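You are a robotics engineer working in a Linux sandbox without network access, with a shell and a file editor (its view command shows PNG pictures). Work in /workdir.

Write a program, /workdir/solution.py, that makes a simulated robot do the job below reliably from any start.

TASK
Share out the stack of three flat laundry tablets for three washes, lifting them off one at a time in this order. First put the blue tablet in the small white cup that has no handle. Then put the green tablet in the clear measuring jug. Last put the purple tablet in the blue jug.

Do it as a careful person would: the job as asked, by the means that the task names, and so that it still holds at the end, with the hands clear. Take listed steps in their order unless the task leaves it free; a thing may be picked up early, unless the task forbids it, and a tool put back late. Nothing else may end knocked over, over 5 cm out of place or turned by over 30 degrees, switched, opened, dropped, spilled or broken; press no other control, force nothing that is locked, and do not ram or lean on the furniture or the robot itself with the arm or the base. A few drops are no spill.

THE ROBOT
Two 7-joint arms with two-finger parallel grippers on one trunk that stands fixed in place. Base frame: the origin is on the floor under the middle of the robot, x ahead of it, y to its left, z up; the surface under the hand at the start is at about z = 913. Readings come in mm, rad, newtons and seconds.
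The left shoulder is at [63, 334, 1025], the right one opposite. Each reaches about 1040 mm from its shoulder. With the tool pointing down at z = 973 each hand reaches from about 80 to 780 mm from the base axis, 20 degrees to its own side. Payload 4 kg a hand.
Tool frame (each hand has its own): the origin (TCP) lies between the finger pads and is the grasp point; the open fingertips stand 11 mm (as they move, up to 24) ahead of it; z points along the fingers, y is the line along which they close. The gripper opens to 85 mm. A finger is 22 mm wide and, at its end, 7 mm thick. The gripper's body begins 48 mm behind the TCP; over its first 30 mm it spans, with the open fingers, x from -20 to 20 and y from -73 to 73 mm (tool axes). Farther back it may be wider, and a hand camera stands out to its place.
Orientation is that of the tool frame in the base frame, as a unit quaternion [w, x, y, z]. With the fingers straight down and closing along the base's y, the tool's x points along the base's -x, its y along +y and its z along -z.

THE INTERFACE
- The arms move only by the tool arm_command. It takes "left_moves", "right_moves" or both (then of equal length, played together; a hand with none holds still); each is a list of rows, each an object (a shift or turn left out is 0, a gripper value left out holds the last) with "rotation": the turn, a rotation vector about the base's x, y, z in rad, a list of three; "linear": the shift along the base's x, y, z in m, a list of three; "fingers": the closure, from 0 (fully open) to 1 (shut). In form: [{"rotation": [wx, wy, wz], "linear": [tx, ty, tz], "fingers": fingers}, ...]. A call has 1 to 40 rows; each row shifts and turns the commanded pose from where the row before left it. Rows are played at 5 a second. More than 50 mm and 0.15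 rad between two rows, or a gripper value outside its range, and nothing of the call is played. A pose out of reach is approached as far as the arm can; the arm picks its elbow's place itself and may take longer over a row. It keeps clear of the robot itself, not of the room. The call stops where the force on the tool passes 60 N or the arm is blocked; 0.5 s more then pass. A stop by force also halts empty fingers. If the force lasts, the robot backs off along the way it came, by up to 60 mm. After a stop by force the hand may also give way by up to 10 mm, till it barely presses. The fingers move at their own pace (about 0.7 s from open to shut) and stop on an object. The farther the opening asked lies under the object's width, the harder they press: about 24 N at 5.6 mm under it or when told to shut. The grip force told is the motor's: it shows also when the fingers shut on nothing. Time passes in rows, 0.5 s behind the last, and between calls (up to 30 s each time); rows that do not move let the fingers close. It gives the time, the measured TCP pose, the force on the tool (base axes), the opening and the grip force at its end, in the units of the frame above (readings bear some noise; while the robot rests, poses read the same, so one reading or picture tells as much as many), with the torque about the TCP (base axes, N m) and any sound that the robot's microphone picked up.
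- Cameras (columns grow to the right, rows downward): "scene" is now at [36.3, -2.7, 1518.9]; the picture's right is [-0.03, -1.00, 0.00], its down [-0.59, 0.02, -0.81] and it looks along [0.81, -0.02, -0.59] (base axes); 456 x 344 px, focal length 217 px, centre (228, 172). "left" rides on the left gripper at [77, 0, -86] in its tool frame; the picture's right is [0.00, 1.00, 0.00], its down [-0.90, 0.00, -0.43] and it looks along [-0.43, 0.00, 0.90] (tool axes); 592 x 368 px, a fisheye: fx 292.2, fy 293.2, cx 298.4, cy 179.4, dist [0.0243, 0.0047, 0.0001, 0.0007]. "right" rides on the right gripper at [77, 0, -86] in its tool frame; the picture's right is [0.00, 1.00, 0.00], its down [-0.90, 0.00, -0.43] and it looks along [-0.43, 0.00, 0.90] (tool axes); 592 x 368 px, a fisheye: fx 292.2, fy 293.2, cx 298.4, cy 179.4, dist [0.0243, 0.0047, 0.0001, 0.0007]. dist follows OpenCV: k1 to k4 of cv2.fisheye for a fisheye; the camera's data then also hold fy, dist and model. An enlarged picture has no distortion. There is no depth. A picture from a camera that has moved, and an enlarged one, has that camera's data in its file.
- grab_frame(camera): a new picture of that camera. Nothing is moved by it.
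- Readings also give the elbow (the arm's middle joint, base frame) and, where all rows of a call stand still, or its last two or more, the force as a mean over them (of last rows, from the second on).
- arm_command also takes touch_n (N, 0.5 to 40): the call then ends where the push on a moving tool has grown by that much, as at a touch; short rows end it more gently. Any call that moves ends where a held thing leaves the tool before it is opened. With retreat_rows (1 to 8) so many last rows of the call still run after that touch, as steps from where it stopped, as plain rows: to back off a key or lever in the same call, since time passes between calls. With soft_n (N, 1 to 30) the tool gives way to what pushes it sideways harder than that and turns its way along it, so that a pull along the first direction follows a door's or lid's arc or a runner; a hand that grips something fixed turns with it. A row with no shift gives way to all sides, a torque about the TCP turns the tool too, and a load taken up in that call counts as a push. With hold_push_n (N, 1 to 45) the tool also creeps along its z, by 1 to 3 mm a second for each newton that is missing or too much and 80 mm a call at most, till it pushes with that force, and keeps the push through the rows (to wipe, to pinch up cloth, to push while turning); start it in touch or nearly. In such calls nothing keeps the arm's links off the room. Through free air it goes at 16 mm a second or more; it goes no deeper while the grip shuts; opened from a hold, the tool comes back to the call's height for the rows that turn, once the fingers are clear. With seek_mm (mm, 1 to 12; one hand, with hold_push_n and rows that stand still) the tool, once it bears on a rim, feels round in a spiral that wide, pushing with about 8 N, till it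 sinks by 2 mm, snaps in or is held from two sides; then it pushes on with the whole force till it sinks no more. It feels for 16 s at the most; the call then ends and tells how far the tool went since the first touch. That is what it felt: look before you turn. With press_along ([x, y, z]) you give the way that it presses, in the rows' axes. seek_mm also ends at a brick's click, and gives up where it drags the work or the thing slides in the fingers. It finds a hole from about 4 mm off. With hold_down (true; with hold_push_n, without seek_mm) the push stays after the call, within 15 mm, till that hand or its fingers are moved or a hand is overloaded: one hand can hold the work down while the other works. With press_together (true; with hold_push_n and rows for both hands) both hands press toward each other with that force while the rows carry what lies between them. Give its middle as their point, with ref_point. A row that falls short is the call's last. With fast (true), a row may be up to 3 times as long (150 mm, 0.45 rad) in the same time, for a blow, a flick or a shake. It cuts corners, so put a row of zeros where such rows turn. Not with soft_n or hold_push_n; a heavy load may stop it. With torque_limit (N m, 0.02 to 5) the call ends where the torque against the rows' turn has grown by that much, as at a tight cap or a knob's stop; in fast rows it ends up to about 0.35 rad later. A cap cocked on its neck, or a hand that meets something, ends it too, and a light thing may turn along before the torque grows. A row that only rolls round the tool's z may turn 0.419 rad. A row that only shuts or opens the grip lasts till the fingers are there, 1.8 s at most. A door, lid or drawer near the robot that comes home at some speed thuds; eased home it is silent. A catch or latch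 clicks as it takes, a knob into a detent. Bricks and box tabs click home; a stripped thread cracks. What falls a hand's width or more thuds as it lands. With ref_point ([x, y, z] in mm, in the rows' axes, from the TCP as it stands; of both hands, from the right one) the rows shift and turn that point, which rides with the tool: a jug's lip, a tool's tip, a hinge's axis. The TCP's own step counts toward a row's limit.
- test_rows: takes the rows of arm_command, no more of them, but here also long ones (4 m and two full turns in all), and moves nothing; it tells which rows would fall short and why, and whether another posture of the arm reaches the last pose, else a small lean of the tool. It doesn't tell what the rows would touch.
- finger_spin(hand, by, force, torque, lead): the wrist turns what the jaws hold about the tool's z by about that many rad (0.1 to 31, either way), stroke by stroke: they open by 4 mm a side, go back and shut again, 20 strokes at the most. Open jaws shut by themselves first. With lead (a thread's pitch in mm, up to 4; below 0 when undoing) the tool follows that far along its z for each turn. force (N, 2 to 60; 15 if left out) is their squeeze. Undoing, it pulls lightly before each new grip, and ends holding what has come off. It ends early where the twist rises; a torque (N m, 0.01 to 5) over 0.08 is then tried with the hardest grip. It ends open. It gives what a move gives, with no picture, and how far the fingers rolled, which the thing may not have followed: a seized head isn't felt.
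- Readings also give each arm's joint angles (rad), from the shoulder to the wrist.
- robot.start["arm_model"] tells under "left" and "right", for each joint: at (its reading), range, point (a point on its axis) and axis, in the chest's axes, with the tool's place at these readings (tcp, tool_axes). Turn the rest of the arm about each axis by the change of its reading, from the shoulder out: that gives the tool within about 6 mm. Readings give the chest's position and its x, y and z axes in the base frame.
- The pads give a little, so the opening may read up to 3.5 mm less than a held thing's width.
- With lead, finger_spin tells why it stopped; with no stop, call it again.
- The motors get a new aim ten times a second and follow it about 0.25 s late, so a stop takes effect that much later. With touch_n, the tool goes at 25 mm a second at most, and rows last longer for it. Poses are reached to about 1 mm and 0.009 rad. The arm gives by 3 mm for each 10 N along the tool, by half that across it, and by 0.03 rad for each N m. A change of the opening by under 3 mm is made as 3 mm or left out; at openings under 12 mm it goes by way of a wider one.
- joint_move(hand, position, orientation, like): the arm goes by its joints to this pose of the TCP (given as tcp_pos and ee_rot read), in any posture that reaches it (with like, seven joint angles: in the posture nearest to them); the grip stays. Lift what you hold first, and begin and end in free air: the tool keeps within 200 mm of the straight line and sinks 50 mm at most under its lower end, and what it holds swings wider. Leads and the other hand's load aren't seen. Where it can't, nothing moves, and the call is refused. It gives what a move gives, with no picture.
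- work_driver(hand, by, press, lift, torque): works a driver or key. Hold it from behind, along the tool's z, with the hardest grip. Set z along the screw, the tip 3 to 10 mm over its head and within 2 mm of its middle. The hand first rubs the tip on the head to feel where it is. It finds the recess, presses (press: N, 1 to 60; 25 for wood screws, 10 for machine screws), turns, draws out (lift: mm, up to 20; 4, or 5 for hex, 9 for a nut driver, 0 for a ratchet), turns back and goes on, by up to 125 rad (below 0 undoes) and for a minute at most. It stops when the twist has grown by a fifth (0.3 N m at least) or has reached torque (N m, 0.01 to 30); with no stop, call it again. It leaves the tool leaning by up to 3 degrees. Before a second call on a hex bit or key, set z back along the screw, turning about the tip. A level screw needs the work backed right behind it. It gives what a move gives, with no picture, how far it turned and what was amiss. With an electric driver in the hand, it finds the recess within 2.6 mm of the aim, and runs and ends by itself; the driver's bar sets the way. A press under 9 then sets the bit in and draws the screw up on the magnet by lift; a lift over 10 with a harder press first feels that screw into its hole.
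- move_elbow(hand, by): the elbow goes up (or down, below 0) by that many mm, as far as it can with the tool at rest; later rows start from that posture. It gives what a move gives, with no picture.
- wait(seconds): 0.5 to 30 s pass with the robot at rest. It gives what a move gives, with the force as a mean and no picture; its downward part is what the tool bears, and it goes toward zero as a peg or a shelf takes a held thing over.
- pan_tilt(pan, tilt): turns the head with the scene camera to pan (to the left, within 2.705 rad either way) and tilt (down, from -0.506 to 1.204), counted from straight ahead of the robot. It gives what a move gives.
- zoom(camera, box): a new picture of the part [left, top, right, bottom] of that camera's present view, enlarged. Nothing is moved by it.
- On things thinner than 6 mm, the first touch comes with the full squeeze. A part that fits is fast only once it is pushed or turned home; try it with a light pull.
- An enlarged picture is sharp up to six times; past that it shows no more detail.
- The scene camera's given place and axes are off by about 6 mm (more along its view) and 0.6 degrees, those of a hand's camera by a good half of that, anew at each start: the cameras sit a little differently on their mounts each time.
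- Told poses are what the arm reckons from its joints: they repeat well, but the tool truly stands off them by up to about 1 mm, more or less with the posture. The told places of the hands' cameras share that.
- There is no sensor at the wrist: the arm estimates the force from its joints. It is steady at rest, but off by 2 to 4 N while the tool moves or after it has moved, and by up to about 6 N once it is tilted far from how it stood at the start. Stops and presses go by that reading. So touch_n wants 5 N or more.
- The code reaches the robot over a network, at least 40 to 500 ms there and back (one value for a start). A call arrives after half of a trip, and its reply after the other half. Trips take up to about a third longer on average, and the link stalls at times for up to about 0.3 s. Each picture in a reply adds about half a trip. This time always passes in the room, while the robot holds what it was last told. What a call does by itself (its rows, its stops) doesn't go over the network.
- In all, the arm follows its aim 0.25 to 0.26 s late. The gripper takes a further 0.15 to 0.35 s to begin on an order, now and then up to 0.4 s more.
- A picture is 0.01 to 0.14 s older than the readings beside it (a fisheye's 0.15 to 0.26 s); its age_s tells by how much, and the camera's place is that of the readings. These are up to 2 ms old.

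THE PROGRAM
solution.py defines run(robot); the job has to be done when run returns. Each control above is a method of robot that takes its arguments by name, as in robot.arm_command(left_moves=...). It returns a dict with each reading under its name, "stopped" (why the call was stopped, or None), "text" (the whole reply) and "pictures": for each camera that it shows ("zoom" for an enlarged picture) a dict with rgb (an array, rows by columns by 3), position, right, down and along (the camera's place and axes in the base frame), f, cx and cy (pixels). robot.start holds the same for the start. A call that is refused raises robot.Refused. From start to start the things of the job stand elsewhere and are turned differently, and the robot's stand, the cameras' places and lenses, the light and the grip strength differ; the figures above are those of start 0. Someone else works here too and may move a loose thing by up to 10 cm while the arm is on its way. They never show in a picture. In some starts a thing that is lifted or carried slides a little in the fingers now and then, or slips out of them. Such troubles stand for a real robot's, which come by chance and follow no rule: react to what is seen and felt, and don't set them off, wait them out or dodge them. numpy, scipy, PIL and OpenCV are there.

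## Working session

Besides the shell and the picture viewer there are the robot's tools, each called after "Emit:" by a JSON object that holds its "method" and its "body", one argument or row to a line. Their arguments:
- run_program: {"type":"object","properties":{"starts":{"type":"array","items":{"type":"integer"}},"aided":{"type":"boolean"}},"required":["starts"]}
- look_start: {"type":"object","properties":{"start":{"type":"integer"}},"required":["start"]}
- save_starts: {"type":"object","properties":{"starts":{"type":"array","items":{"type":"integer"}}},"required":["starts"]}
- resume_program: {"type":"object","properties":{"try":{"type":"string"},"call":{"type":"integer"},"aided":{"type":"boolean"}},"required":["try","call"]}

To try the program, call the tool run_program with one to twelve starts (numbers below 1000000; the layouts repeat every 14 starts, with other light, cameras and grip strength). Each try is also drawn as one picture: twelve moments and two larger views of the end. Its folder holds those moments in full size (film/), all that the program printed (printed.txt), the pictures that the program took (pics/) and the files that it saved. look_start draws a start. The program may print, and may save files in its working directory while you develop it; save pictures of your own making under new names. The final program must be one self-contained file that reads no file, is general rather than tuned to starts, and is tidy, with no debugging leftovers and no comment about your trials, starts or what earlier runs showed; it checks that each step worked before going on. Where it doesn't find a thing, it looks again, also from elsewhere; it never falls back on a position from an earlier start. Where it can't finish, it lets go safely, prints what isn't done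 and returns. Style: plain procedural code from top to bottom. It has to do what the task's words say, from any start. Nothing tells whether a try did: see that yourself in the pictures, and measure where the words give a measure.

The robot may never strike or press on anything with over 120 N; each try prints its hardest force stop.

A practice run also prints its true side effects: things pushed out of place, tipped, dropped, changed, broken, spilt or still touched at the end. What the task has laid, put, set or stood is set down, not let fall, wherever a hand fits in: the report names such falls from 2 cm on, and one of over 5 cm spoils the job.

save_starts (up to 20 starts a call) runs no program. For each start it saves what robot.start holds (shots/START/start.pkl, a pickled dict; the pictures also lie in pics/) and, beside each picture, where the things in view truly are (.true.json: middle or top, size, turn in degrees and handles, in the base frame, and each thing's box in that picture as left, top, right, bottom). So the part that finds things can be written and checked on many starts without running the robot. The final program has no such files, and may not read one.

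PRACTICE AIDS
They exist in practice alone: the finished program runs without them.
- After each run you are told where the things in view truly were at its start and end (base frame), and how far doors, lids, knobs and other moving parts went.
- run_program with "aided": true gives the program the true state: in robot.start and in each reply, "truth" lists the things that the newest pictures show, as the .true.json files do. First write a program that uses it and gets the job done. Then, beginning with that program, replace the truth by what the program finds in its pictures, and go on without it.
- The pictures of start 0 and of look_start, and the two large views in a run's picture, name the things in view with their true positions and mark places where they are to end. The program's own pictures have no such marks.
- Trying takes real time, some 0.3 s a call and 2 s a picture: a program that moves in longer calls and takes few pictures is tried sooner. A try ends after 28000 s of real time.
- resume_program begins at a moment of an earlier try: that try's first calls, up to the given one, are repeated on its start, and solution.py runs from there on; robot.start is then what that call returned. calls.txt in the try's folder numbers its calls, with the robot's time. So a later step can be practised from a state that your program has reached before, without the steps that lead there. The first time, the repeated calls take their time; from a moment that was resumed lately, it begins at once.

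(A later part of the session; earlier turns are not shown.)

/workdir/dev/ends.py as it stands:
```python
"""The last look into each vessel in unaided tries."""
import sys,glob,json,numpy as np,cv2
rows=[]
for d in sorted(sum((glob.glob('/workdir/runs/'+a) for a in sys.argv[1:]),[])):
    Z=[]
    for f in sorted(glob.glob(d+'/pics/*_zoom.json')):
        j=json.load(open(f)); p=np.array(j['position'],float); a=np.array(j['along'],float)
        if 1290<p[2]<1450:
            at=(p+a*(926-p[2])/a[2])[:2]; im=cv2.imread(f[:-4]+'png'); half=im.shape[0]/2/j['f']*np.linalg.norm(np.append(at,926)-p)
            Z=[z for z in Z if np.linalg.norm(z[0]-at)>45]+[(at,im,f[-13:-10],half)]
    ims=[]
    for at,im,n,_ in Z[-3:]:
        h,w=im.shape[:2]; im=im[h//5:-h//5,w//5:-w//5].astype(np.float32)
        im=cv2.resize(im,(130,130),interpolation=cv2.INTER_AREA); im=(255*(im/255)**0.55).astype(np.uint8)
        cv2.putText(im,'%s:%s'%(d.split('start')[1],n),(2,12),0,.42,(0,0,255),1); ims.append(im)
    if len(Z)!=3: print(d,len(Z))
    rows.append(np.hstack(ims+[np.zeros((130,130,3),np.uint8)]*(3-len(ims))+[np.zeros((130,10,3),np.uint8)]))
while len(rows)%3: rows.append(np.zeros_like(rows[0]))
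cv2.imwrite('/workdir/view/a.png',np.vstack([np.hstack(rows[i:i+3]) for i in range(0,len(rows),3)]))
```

Emit:
{"method": "run_program", "body": {
  "starts": [4007,4008,4009,4010,4011,4012,4013]
}}

```text
start 4007: the program ran to its end; ended at 137 s after 122 calls; force stops 0; side effects: none; picture: runs/025_start4007/film.png
truly, at the start (base frame, mm): laundry tablet middle [530.0, 70.0, 940.0], turned 180.0 degrees; dosing cup middle [835.0, 272.0, 972.0], turned -68.0 degrees; laundry tablet middle [530.0, 70.0, 929.0], turned 180.0 degrees; measuring jug middle [791.0, -121.0, 968.0], turned 129.0 degrees; laundry tablet middle [530.0, 70.0, 918.0], turned 180.0 degrees; catch jug middle [728.0, 101.0, 973.0], turned 110.0 degrees
truly, at the end (base frame, mm): dosing cup middle [835.0, 274.0, 972.0], turned -60.0 degrees; laundry tablet middle [812.0, -130.0, 922.0], turned 127.0 degrees; measuring jug middle [792.0, -121.0, 968.0], turned 129.0 degrees; laundry tablet middle [737.0, 64.0, 922.0], turned 95.0 degrees; catch jug middle [728.0, 100.0, 973.0], turned 110.0 degrees
truly, parts that move: cold tap handle turns from 0 (shut) to 180 (open) degrees: 0 at the start, 0 to 0 on the way, 0 at the end; detergent drawer slides from 0 (shut) to 150 (open) mm: 0 at the start, 0 to 0 on the way, 0 at the end; washer extra rinse button slides from 0 (shut) to 3 (open) mm: -0 at the start, -0 to -0 on the way, -0 at the end; hot tap handle turns from 0 (shut) to 180 (open) degrees: 0 at the start, 0 to 0 on the way, 0 at the end; stain remover trigger turns from 0 (shut) to 24 (open) degrees: -0 at the start, -0 to -0 on the way, -0 at the end
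The blue tablet is in the white cup.
The green tablet is in the clear jug.
The purple tablet is in the blue jug.

start 4008: the program ran to its end; ended at 190 s after 153 calls; force stops 0; side effects: none; picture: runs/025_start4008/film.png
truly, at the start (base frame, mm): laundry tablet middle [530.0, 20.0, 940.0], turned 180.0 degrees; dosing cup middle [658.0, 135.0, 972.0], turned 52.0 degrees; laundry tablet middle [530.0, 20.0, 929.0], turned 180.0 degrees; measuring jug middle [684.0, -33.0, 968.0], turned -152.0 degrees; laundry tablet middle [530.0, 20.0, 918.0], turned 180.0 degrees; catch jug middle [820.0, -209.0, 973.0], turned 164.0 degrees
truly, at the end (base frame, mm): laundry tablet middle [659.0, 131.0, 922.0], turned 168.0 degrees; dosing cup middle [658.0, 135.0, 972.0], turned 52.0 degrees; laundry tablet middle [708.0, -31.0, 922.0], turned 116.0 degrees; measuring jug middle [684.0, -32.0, 968.0], turned -153.0 degrees; laundry tablet middle [856.0, -207.0, 932.0], turned 69.0 degrees; catch jug middle [820.0, -209.0, 973.0], turned 164.0 degrees
truly, parts that move: cold tap handle turns from 0 (shut) to 180 (open) degrees: 0 at the start, 0 to 0 on the way, 0 at the end; detergent drawer slides from 0 (shut) to 150 (open) mm: 0 at the start, 0 to 0 on the way, 0 at the end; washer spin speed button slides from 0 (shut) to 3 (open) mm: -0 at the start, -0 to -0 on the way, -0 at the end; washer extra rinse button slides from 0 (shut) to 3 (open) mm: -0 at the start, -0 to -0 on the way, -0 at the end; stain remover trigger turns from 0 (shut) to 24 (open) degrees: -0 at the start, -0 to -0 on the way, -0 at the end; hot tap handle turns from 0 (shut) to 180 (open) degrees: 0 at the start, 0 to 0 on the way, 0 at the end
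The blue tablet is in the white cup.
The tablet has slipped out of the fingers.
The green tablet is in the clear jug.
The purple tablet is in the blue jug.

start 4009: the program ran to its end; ended at 140 s after 134 calls; force stops 0; side effects: none; picture: runs/025_start4009/film.png
truly, at the start (base frame, mm): laundry tablet middle [480.0, 70.0, 940.0], turned 180.0 degrees; dosing cup middle [642.0, 202.0, 972.0], turned 93.0 degrees; laundry tablet middle [480.0, 70.0, 929.0], turned 180.0 degrees; measuring jug middle [739.0, -90.0, 968.0], turned 45.0 degrees; laundry tablet middle [480.0, 70.0, 918.0], turned 180.0 degrees; catch jug middle [366.0, -248.0, 973.0], turned 81.0 degrees
truly, at the end (base frame, mm): laundry tablet middle [639.0, 208.0, 922.0], turned -134.0 degrees; dosing cup middle [643.0, 202.0, 972.0], turned 94.0 degrees; laundry tablet middle [719.0, -102.0, 922.0], turned -148.0 degrees; measuring jug middle [744.0, -88.0, 968.0], turned 47.0 degrees; laundry tablet middle [368.0, -259.0, 932.0], turned -104.0 degrees; catch jug middle [366.0, -248.0, 973.0], turned 81.0 degrees
truly, parts that move: cold tap handle turns from 0 (shut) to 180 (open) degrees: 0 at the start, 0 to 0 on the way, 0 at the end; detergent drawer slides from 0 (shut) to 150 (open) mm: 0 at the start, 0 to 0 on the way, 0 at the end; washer spin speed button slides from 0 (shut) to 3 (open) mm: -0 at the start, -0 to -0 on the way, -0 at the end; stain remover trigger turns from 0 (shut) to 24 (open) degrees: -0 at the start, -0 to -0 on the way, -0 at the end; hot tap handle turns from 0 (shut) to 180 (open) degrees: 0 at the start, 0 to 0 on the way, 0 at the end; washer programme dial turns from 0 (shut) to 300 (open) degrees: 0 at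 the start, 0 to 0 on the way, 0 at the end; washer start button slides from 0 (shut) to 3 (open) mm: -0 at the start, -0 to -0 on the way, -0 at the end; washer extra rinse button slides from 0 (shut) to 3 (open) mm: -0 at the start, -0 to -0 on the way, -0 at the end
The blue tablet is in the white cup.
The green tablet is in the clear jug.
The purple tablet is in the blue jug.

start 4010: the program ran to its end; ended at 156 s after 141 calls; force stops 0; side effects: none; picture: runs/025_start4010/film.png
truly, at the start (base frame, mm): laundry tablet middle [480.0, 20.0, 940.0], turned 180.0 degrees; dosing cup middle [586.0, 203.0, 972.0], turned 161.0 degrees; laundry tablet middle [480.0, 20.0, 929.0], turned 180.0 degrees; measuring jug middle [555.0, -169.0, 968.0], turned 145.0 degrees; laundry tablet middle [480.0, 20.0, 918.0], turned 180.0 degrees; catch jug middle [688.0, -343.0, 973.0], turned 133.0 degrees
truly, at the end (base frame, mm): laundry tablet middle [586.0, 201.0, 922.0], turned 175.0 degrees; dosing cup middle [587.0, 202.0, 972.0], turned 161.0 degrees; laundry tablet middle [572.0, -174.0, 922.0], turned -92.0 degrees; measuring jug middle [555.0, -169.0, 968.0], turned 145.0 degrees; laundry tablet middle [703.0, -342.0, 922.0], turned -140.0 degrees; catch jug middle [688.0, -343.0, 973.0], turned 133.0 degrees
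truly, parts that move: cold tap handle turns from 0 (shut) to 180 (open) degrees: 0 at the start, 0 to 0 on the way, 0 at the end; detergent drawer slides from 0 (shut) to 150 (open) mm: 0 at the start, 0 to 0 on the way, 0 at the end; washer spin speed button slides from 0 (shut) to 3 (open) mm: -0 at the start, -0 to -0 on the way, -0 at the end; washer extra rinse button slides from 0 (shut) to 3 (open) mm: -0 at the start, -0 to -0 on the way, -0 at the end; stain remover trigger turns from 0 (shut) to 24 (open) degrees: -0 at the start, -0 to -0 on the way, -0 at the end; hot tap handle turns from 0 (shut) to 180 (open) degrees: 0 at the start, 0 to 0 on the way, 0 at the end
The blue tablet is in the white cup.
The green tablet is in the clear jug.
The purple tablet is in the blue jug.

start 4011: the program ran to its end; ended at 142 s after 138 calls; force stops 0; side effects: none; picture: runs/025_start4011/film.png
truly, at the start (base frame, mm): laundry tablet middle [480.0, 20.0, 940.0], turned 180.0 degrees; dosing cup middle [671.0, 103.0, 972.0], turned 26.0 degrees; laundry tablet middle [480.0, 20.0, 929.0], turned 180.0 degrees; measuring jug middle [735.0, -56.0, 968.0], turned -78.0 degrees; laundry tablet middle [480.0, 20.0, 918.0], turned 180.0 degrees; catch jug middle [660.0, -298.0, 973.0], turned -20.0 degrees; cold tap handle middle [724.0, 290.0, 1038.0], turned to 0.0 degrees (shut 0.0, open 180.0)
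truly, at the end (base frame, mm): laundry tablet middle [672.0, 103.0, 922.0], turned 180.0 degrees; dosing cup middle [671.0, 103.0, 972.0], turned 26.0 degrees; laundry tablet middle [735.0, -42.0, 922.0], turned -57.0 degrees; measuring jug middle [738.0, -55.0, 968.0], turned -79.0 degrees; laundry tablet middle [647.0, -290.0, 922.0], turned 176.0 degrees; catch jug middle [660.0, -298.0, 973.0], turned -20.0 degrees
truly, parts that move: cold tap handle turns from 0 (shut) to 180 (open) degrees: 0 at the start, 0 to 0 on the way, 0 at the end; detergent drawer slides from 0 (shut) to 150 (open) mm: 0 at the start, 0 to 0 on the way, 0 at the end; washer spin speed button slides from 0 (shut) to 3 (open) mm: -0 at the start, -0 to -0 on the way, -0 at the end; washer extra rinse button slides from 0 (shut) to 3 (open) mm: -0 at the start, -0 to -0 on the way, -0 at the end; stain remover trigger turns from 0 (shut) to 24 (open) degrees: -0 at the start, -0 to -0 on the way, -0 at the end; hot tap handle turns from 0 (shut) to 180 (open) degrees: 0 at the start, 0 to 0 on the way, 0 at the end
The blue tablet is in the white cup.
The green tablet is in the clear jug.
The purple tablet is in the blue jug.

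start 4012: the program ran to its end; ended at 185 s after 119 calls; force stops 0; side effects: none; picture: runs/025_start4012/film.png
truly, at the start (base frame, mm): laundry tablet middle [480.0, 20.0, 940.0], turned 180.0 degrees; dosing cup middle [637.0, 140.0, 972.0], turned 135.0 degrees; laundry tablet middle [480.0, 20.0, 929.0], turned 180.0 degrees; measuring jug middle [762.0, -11.0, 968.0], turned 4.0 degrees; laundry tablet middle [480.0, 20.0, 918.0], turned 180.0 degrees; catch jug middle [590.0, -138.0, 973.0], turned 118.0 degrees; cold tap handle middle [724.0, 290.0, 1038.0], turned to 0.0 degrees (shut 0.0, open 180.0)
truly, at the end (base frame, mm): laundry tablet middle [639.0, 134.0, 922.0], turned 96.0 degrees; dosing cup middle [639.0, 138.0, 972.0], turned 132.0 degrees; laundry tablet middle [755.0, -9.0, 922.0], turned 82.0 degrees; measuring jug middle [764.0, -8.0, 968.0], turned 4.0 degrees; laundry tablet middle [595.0, -149.0, 922.0], turned -103.0 degrees; catch jug middle [590.0, -138.0, 973.0], turned 118.0 degrees
truly, parts that move: cold tap handle turns from 0 (shut) to 180 (open) degrees: 0 at the start, 0 to 0 on the way, 0 at the end; detergent drawer slides from 0 (shut) to 150 (open) mm: 0 at the start, 0 to 0 on the way, 0 at the end; washer spin speed button slides from 0 (shut) to 3 (open) mm: -0 at the start, -0 to -0 on the way, -0 at the end; washer extra rinse button slides from 0 (shut) to 3 (open) mm: -0 at the start, -0 to -0 on the way, -0 at the end; stain remover trigger turns from 0 (shut) to 24 (open) degrees: -0 at the start, -0 to -0 on the way, -0 at the end; hot tap handle turns from 0 (shut) to 180 (open) degrees: 0 at the start, 0 to 0 on the way, 0 at the end
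The blue tablet is in the white cup.
The tablet has slipped out of the fingers.
The green tablet is in the clear jug.
The purple tablet is in the blue jug.

start 4013: the program ran to its end; ended at 156 s after 141 calls; force stops 0; side effects: none; picture: runs/025_start4013/film.png
truly, at the start (base frame, mm): laundry tablet middle [480.0, 70.0, 940.0], turned 180.0 degrees; dosing cup middle [779.0, 255.0, 972.0], turned 93.0 degrees; laundry tablet middle [480.0, 70.0, 929.0], turned 180.0 degrees; measuring jug middle [743.0, -73.0, 968.0], turned 168.0 degrees; laundry tablet middle [480.0, 70.0, 918.0], turned 180.0 degrees; catch jug middle [498.0, -313.0, 973.0], turned -33.0 degrees
truly, at the end (base frame, mm): laundry tablet middle [782.0, 253.0, 922.0], turned -177.0 degrees; dosing cup middle [780.0, 254.0, 972.0], turned 94.0 degrees; laundry tablet middle [773.0, -81.0, 922.0], turned 65.0 degrees; measuring jug middle [744.0, -73.0, 968.0], turned 168.0 degrees; laundry tablet middle [485.0, -304.0, 922.0], turned 173.0 degrees; catch jug middle [498.0, -313.0, 973.0], turned -33.0 degrees
truly, parts that move: cold tap handle turns from 0 (shut) to 180 (open) degrees: 0 at the start, 0 to 0 on the way, 0 at the end; detergent drawer slides from 0 (shut) to 150 (open) mm: 0 at the start, 0 to 0 on the way, 0 at the end; stain remover trigger turns from 0 (shut) to 24 (open) degrees: -0 at the start, -0 to -0 on the way, -0 at the end; hot tap handle turns from 0 (shut) to 180 (open) degrees: 0 at the start, 0 to 0 on the way, 0 at the end; washer programme dial turns from 0 (shut) to 300 (open) degrees: 0 at the start, 0 to 0 on the way, 0 at the end
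The blue tablet is in the white cup.
The green tablet is in the clear jug.
The purple tablet is in the blue jug.
```

```bash
cd /workdir && python3 dev/ends.py '024*' '025*'
```

```text
(no output)
```

View /workdir/view/a.png

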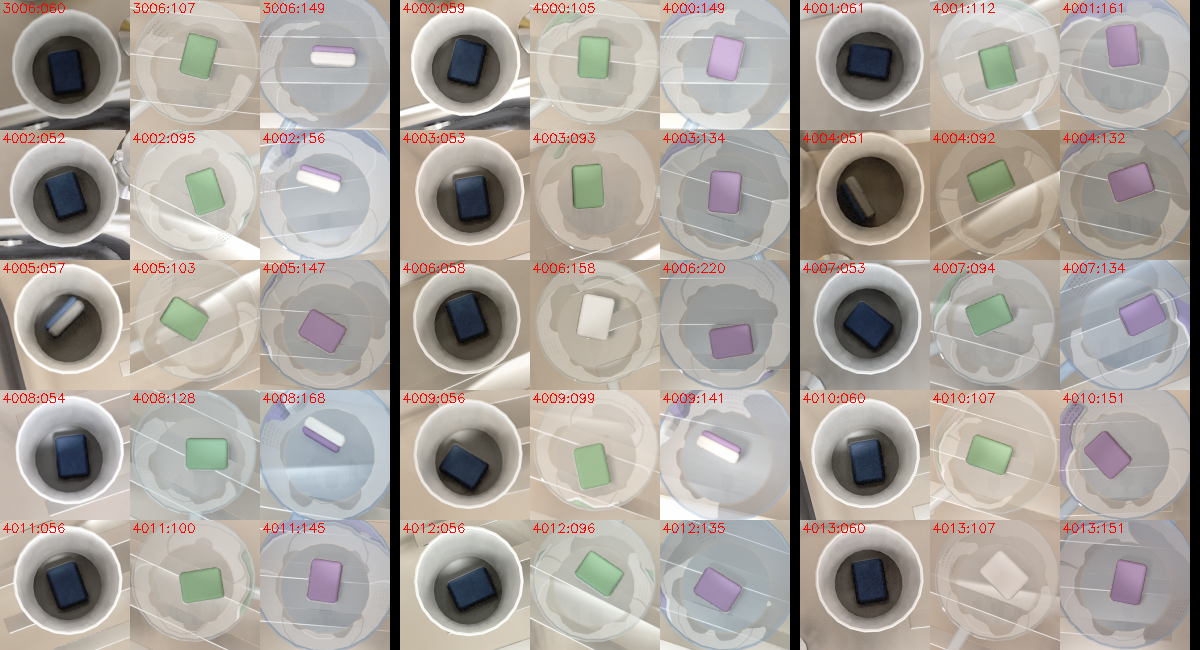

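```bash
cd /workdir && cat dev/head.py dev/tail.py | cmp - solution.py && cp solution.py dev/solution_v6_15of15.py && grep -nE "open\(|truth|imwrite|pickle|json|sleep|start [0-9]|#" solution.py; for r in 024_start4006 025_start4008 025_start4012; do echo == $r; sed -n '50,100p' runs/$r/calls.txt | cut -c1-60 | awk '{printf "%s | ", $0} END {print ""}' | cut -c1-1800; done
python3 - <<'E'
import cv2,glob,numpy as np,json
rows=[]
for r,lo,hi in (('024_start4006',66,160),('025_start4008',62,130),('025_start4012',62,98)):
    fs=[f for f in sorted(glob.glob('/workdir/runs/%s/pics/*.png'%r)) if lo<int(f.split('/')[-1][:3])<=hi and ('left' in f or 'right' in f)]
    fs=fs[3:11]
    ims=[]
    for f in fs:
        im=cv2.resize(cv2.imread(f),(222,138),interpolation=cv2.INTER_AREA); cv2.putText(im,r[-4:]+':'+f.split('/')[-1][:5],(2,12),0,.45,(0,0,255),1); ims.append(im)
    rows.append(np.hstack(ims+[np.zeros((138,222,3),np.uint8)]*(8-len(ims))))
cv2.imwrite('/workdir/view/a.png',np.vstack(rows))
E
```

```text
19:CARRY_LEVEL = COUNTER + 172                 # fingertips above the vessels and the taps
20:HIGH_LEVEL = COUNTER + 317                  # fingertips above all that stands on the counter
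23:# Radius at the rim, radius at the foot, height and how far the handle stands out.
27:# The support that marks a shape as a vessel. A hand needs more, as it sees its fingers too.
30:# A tablet is a coloured layer on a white one. Its z axis points out of the face in view.
32:# The hue of each colour in degrees, and how far a camera's colour cast may shift it.
34:# Ways to rest, as roll, pitch and tablets beneath: flat, leaning or on an edge.
41:FINGERTIP = 23.5                            # ahead of the TCP, closed on a tablet
42:WRIST = 333.0                               # behind the fingertips
43:REACH = 712.0                               # from the shoulder to the wrist
44:CAMERA = np.array([77.0, 0.0, -110.0])      # from the fingertips, in tool axes
45:PLAY = 16.0                                 # how much wider than a tablet the fingers open
46:SQUEEZE = 5.0                               # how much narrower they are told to close
47:# One half of the hand as boxes: x, y and the distance behind the fingertips, from and to.
48:# The y of a finger's boxes counts from its pad.
58:# ---------------------------------------------------------------- geometry and search
102:# ---------------------------------------------------------------- pictures
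186:# ---------------------------------------------------------------- vessels in a picture
203:    # Seen from right above, a vessel shows nothing but its rim.
240:# ---------------------------------------------------------------- tablets in a picture
352:        # Unlike a patch of glare, a white face has a thin shadow all round it.
361:# ---------------------------------------------------------------- moving the hands
477:# ---------------------------------------------------------------- looking
639:            # Glare can leave nothing of it but an outline, so try where it is expected too.
669:# ---------------------------------------------------------------- taking a tablet
778:# ---------------------------------------------------------------- putting it in its vessel
784:    # The fingers widen above their tips, so the room beside them sets how deep they go.
819:# ---------------------------------------------------------------- the job
835:                # A vessel can be too dark to see into. Then it is enough that the tablet
836:                # was let go inside the rim and does not show on the counter.
== 024_start4006
50 60.3 s zoom | 51 65.3 s arm_command | 52 65.5 s grab_frame | 53 65.8 s zoom | 54 66.1 s zoom | 55 67.3 s zoom | 56 67.8 s zoom | 57 68.2 s zoom | 58 68.6 s zoom | 59 69.0 s zoom | 60 70.4 s zoom | 61 71.1 s zoom | 62 71.7 s zoom | 63 75.2 s arm_command | 64 75.4 s grab_frame | 65 75.8 s zoom | 66 78.1 s arm_command | 67 78.3 s grab_frame | 68 79.6 s arm_command | 69 79.8 s grab_frame | 70 82.5 s arm_command | 71 82.7 s grab_frame | 72 85.0 s arm_command | 73 86.5 s arm_command | 74 88.2 s arm_command | 75 89.8 s arm_command | 76 91.3 s arm_command | 77 96.9 s arm_command | 78 97.1 s grab_frame | 79 97.4 s zoom | 80 102.6 s arm_command | 81 102.8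 s grab_frame | 82 103.1 s zoom | 83 103.4 s zoom | 84 104.6 s zoom | 85 105.0 s zoom | 86 105.4 s zoom | 87 105.8 s zoom | 88 106.2 s zoom | 89 107.5 s zoom | 90 108.1 s zoom | 91 108.6 s zoom | 92 109.3 s zoom | 93 109.8 s zoom | 94 110.2 s zoom | 95 110.6 s zoom | 96 111.1 s zoom | 97 111.6 s zoom | 98 112.0 s zoom | 99 112.6 s zoom | 100 113.1 s zoom | 
== 025_start4008
50 60.8 s zoom | 51 61.1 s zoom | 52 62.4 s zoom | 53 62.8 s zoom | 54 63.2 s zoom | 55 63.6 s zoom | 56 64.0 s zoom | 57 64.7 s zoom | 58 65.3 s zoom | 59 69.0 s arm_command | 60 69.2 s grab_frame | 61 69.7 s zoom | 62 72.0 s arm_command | 63 72.2 s grab_frame | 64 73.4 s arm_command | 65 73.6 s grab_frame | 66 76.0 s arm_command | 67 76.2 s grab_frame | 68 78.0 s arm_command | 69 80.0 s arm_command | 70 81.7 s arm_command | 71 83.3 s arm_command | 72 89.2 s arm_command | 73 89.4 s grab_frame | 74 89.8 s zoom | 75 95.5 s arm_command | 76 95.7 s grab_frame | 77 96.0 s zoom | 78 96.3 s zoom | 79 97.5 s zoom | 80 97.9 s zoom | 81 98.3 s zoom | 82 98.7 s zoom | 83 99.2 s zoom | 84 99.8 s zoom | 85 100.4 s zoom | 86 104.2 s arm_command | 87 104.4 s grab_frame | 88 104.8 s zoom | 89 107.0 s arm_command | 90 107.2 s grab_frame | 91 108.5 s arm_command | 92 108.7 s grab_frame | 93 111.1 s arm_command | 94 111.3 s grab_frame | 95 113.6 s arm_command | 96 115.1 s arm_command | 97 117.0 s arm_command | 98 119.0 s arm_command | 99 119.2 s grab_frame | 100 121.0 s arm_command | 
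== 025_start4012
50 75.7 s zoom | 51 77.2 s zoom | 52 77.9 s zoom | 53 78.7 s zoom | 54 79.7 s zoom | 55 80.5 s zoom | 56 85.1 s arm_command | 57 85.5 s grab_frame | 58 86.2 s zoom | 59 89.6 s arm_command | 60 90.0 s grab_frame | 61 91.5 s arm_command | 62 91.9 s grab_frame | 63 94.9 s arm_command | 64 95.3 s grab_frame | 65 97.4 s arm_command | 66 99.1 s arm_command | 67 101.5 s arm_command | 68 104.9 s arm_command | 69 105.3 s grab_frame | 70 108.0 s arm_command | 71 108.4 s grab_frame | 72 110.6 s arm_command | 73 112.3 s arm_command | 74 113.5 s arm_command | 75 115.2 s arm_command | 76 121.0 s arm_command | 77 121.3 s grab_frame | 78 122.0 s zoom | 79 126.9 s arm_command | 80 127.3 s grab_frame | 81 128.0 s zoom | 82 128.6 s zoom | 83 130.1 s zoom | 84 130.8 s zoom | 85 131.5 s zoom | 86 132.5 s zoom | 87 133.4 s zoom | 88 137.3 s arm_command | 89 137.7 s grab_frame | 90 138.4 s zoom | 91 141.0 s arm_command | 92 141.4 s grab_frame | 93 142.9 s arm_command | 94 143.3 s grab_frame | 95 146.0 s arm_command | 96 146.4 s grab_frame | 97 148.6 s arm_command | 98 150.2 s arm_command | 99 152.3 s arm_command | 100 154.8 s arm_command | 
```

View /workdir/view/a.png

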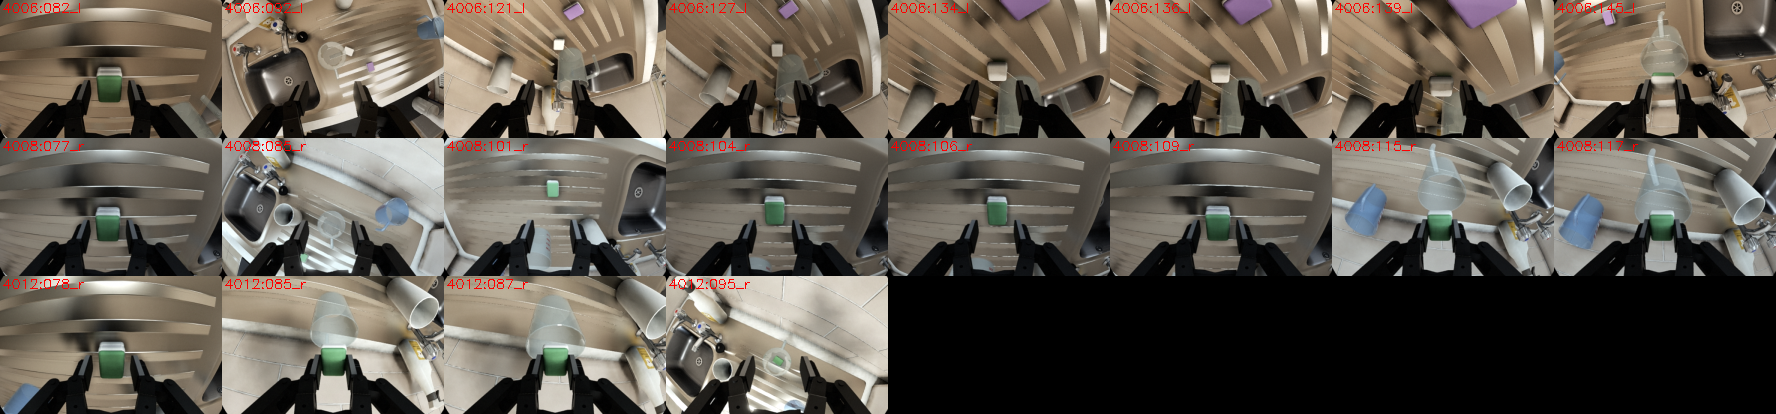

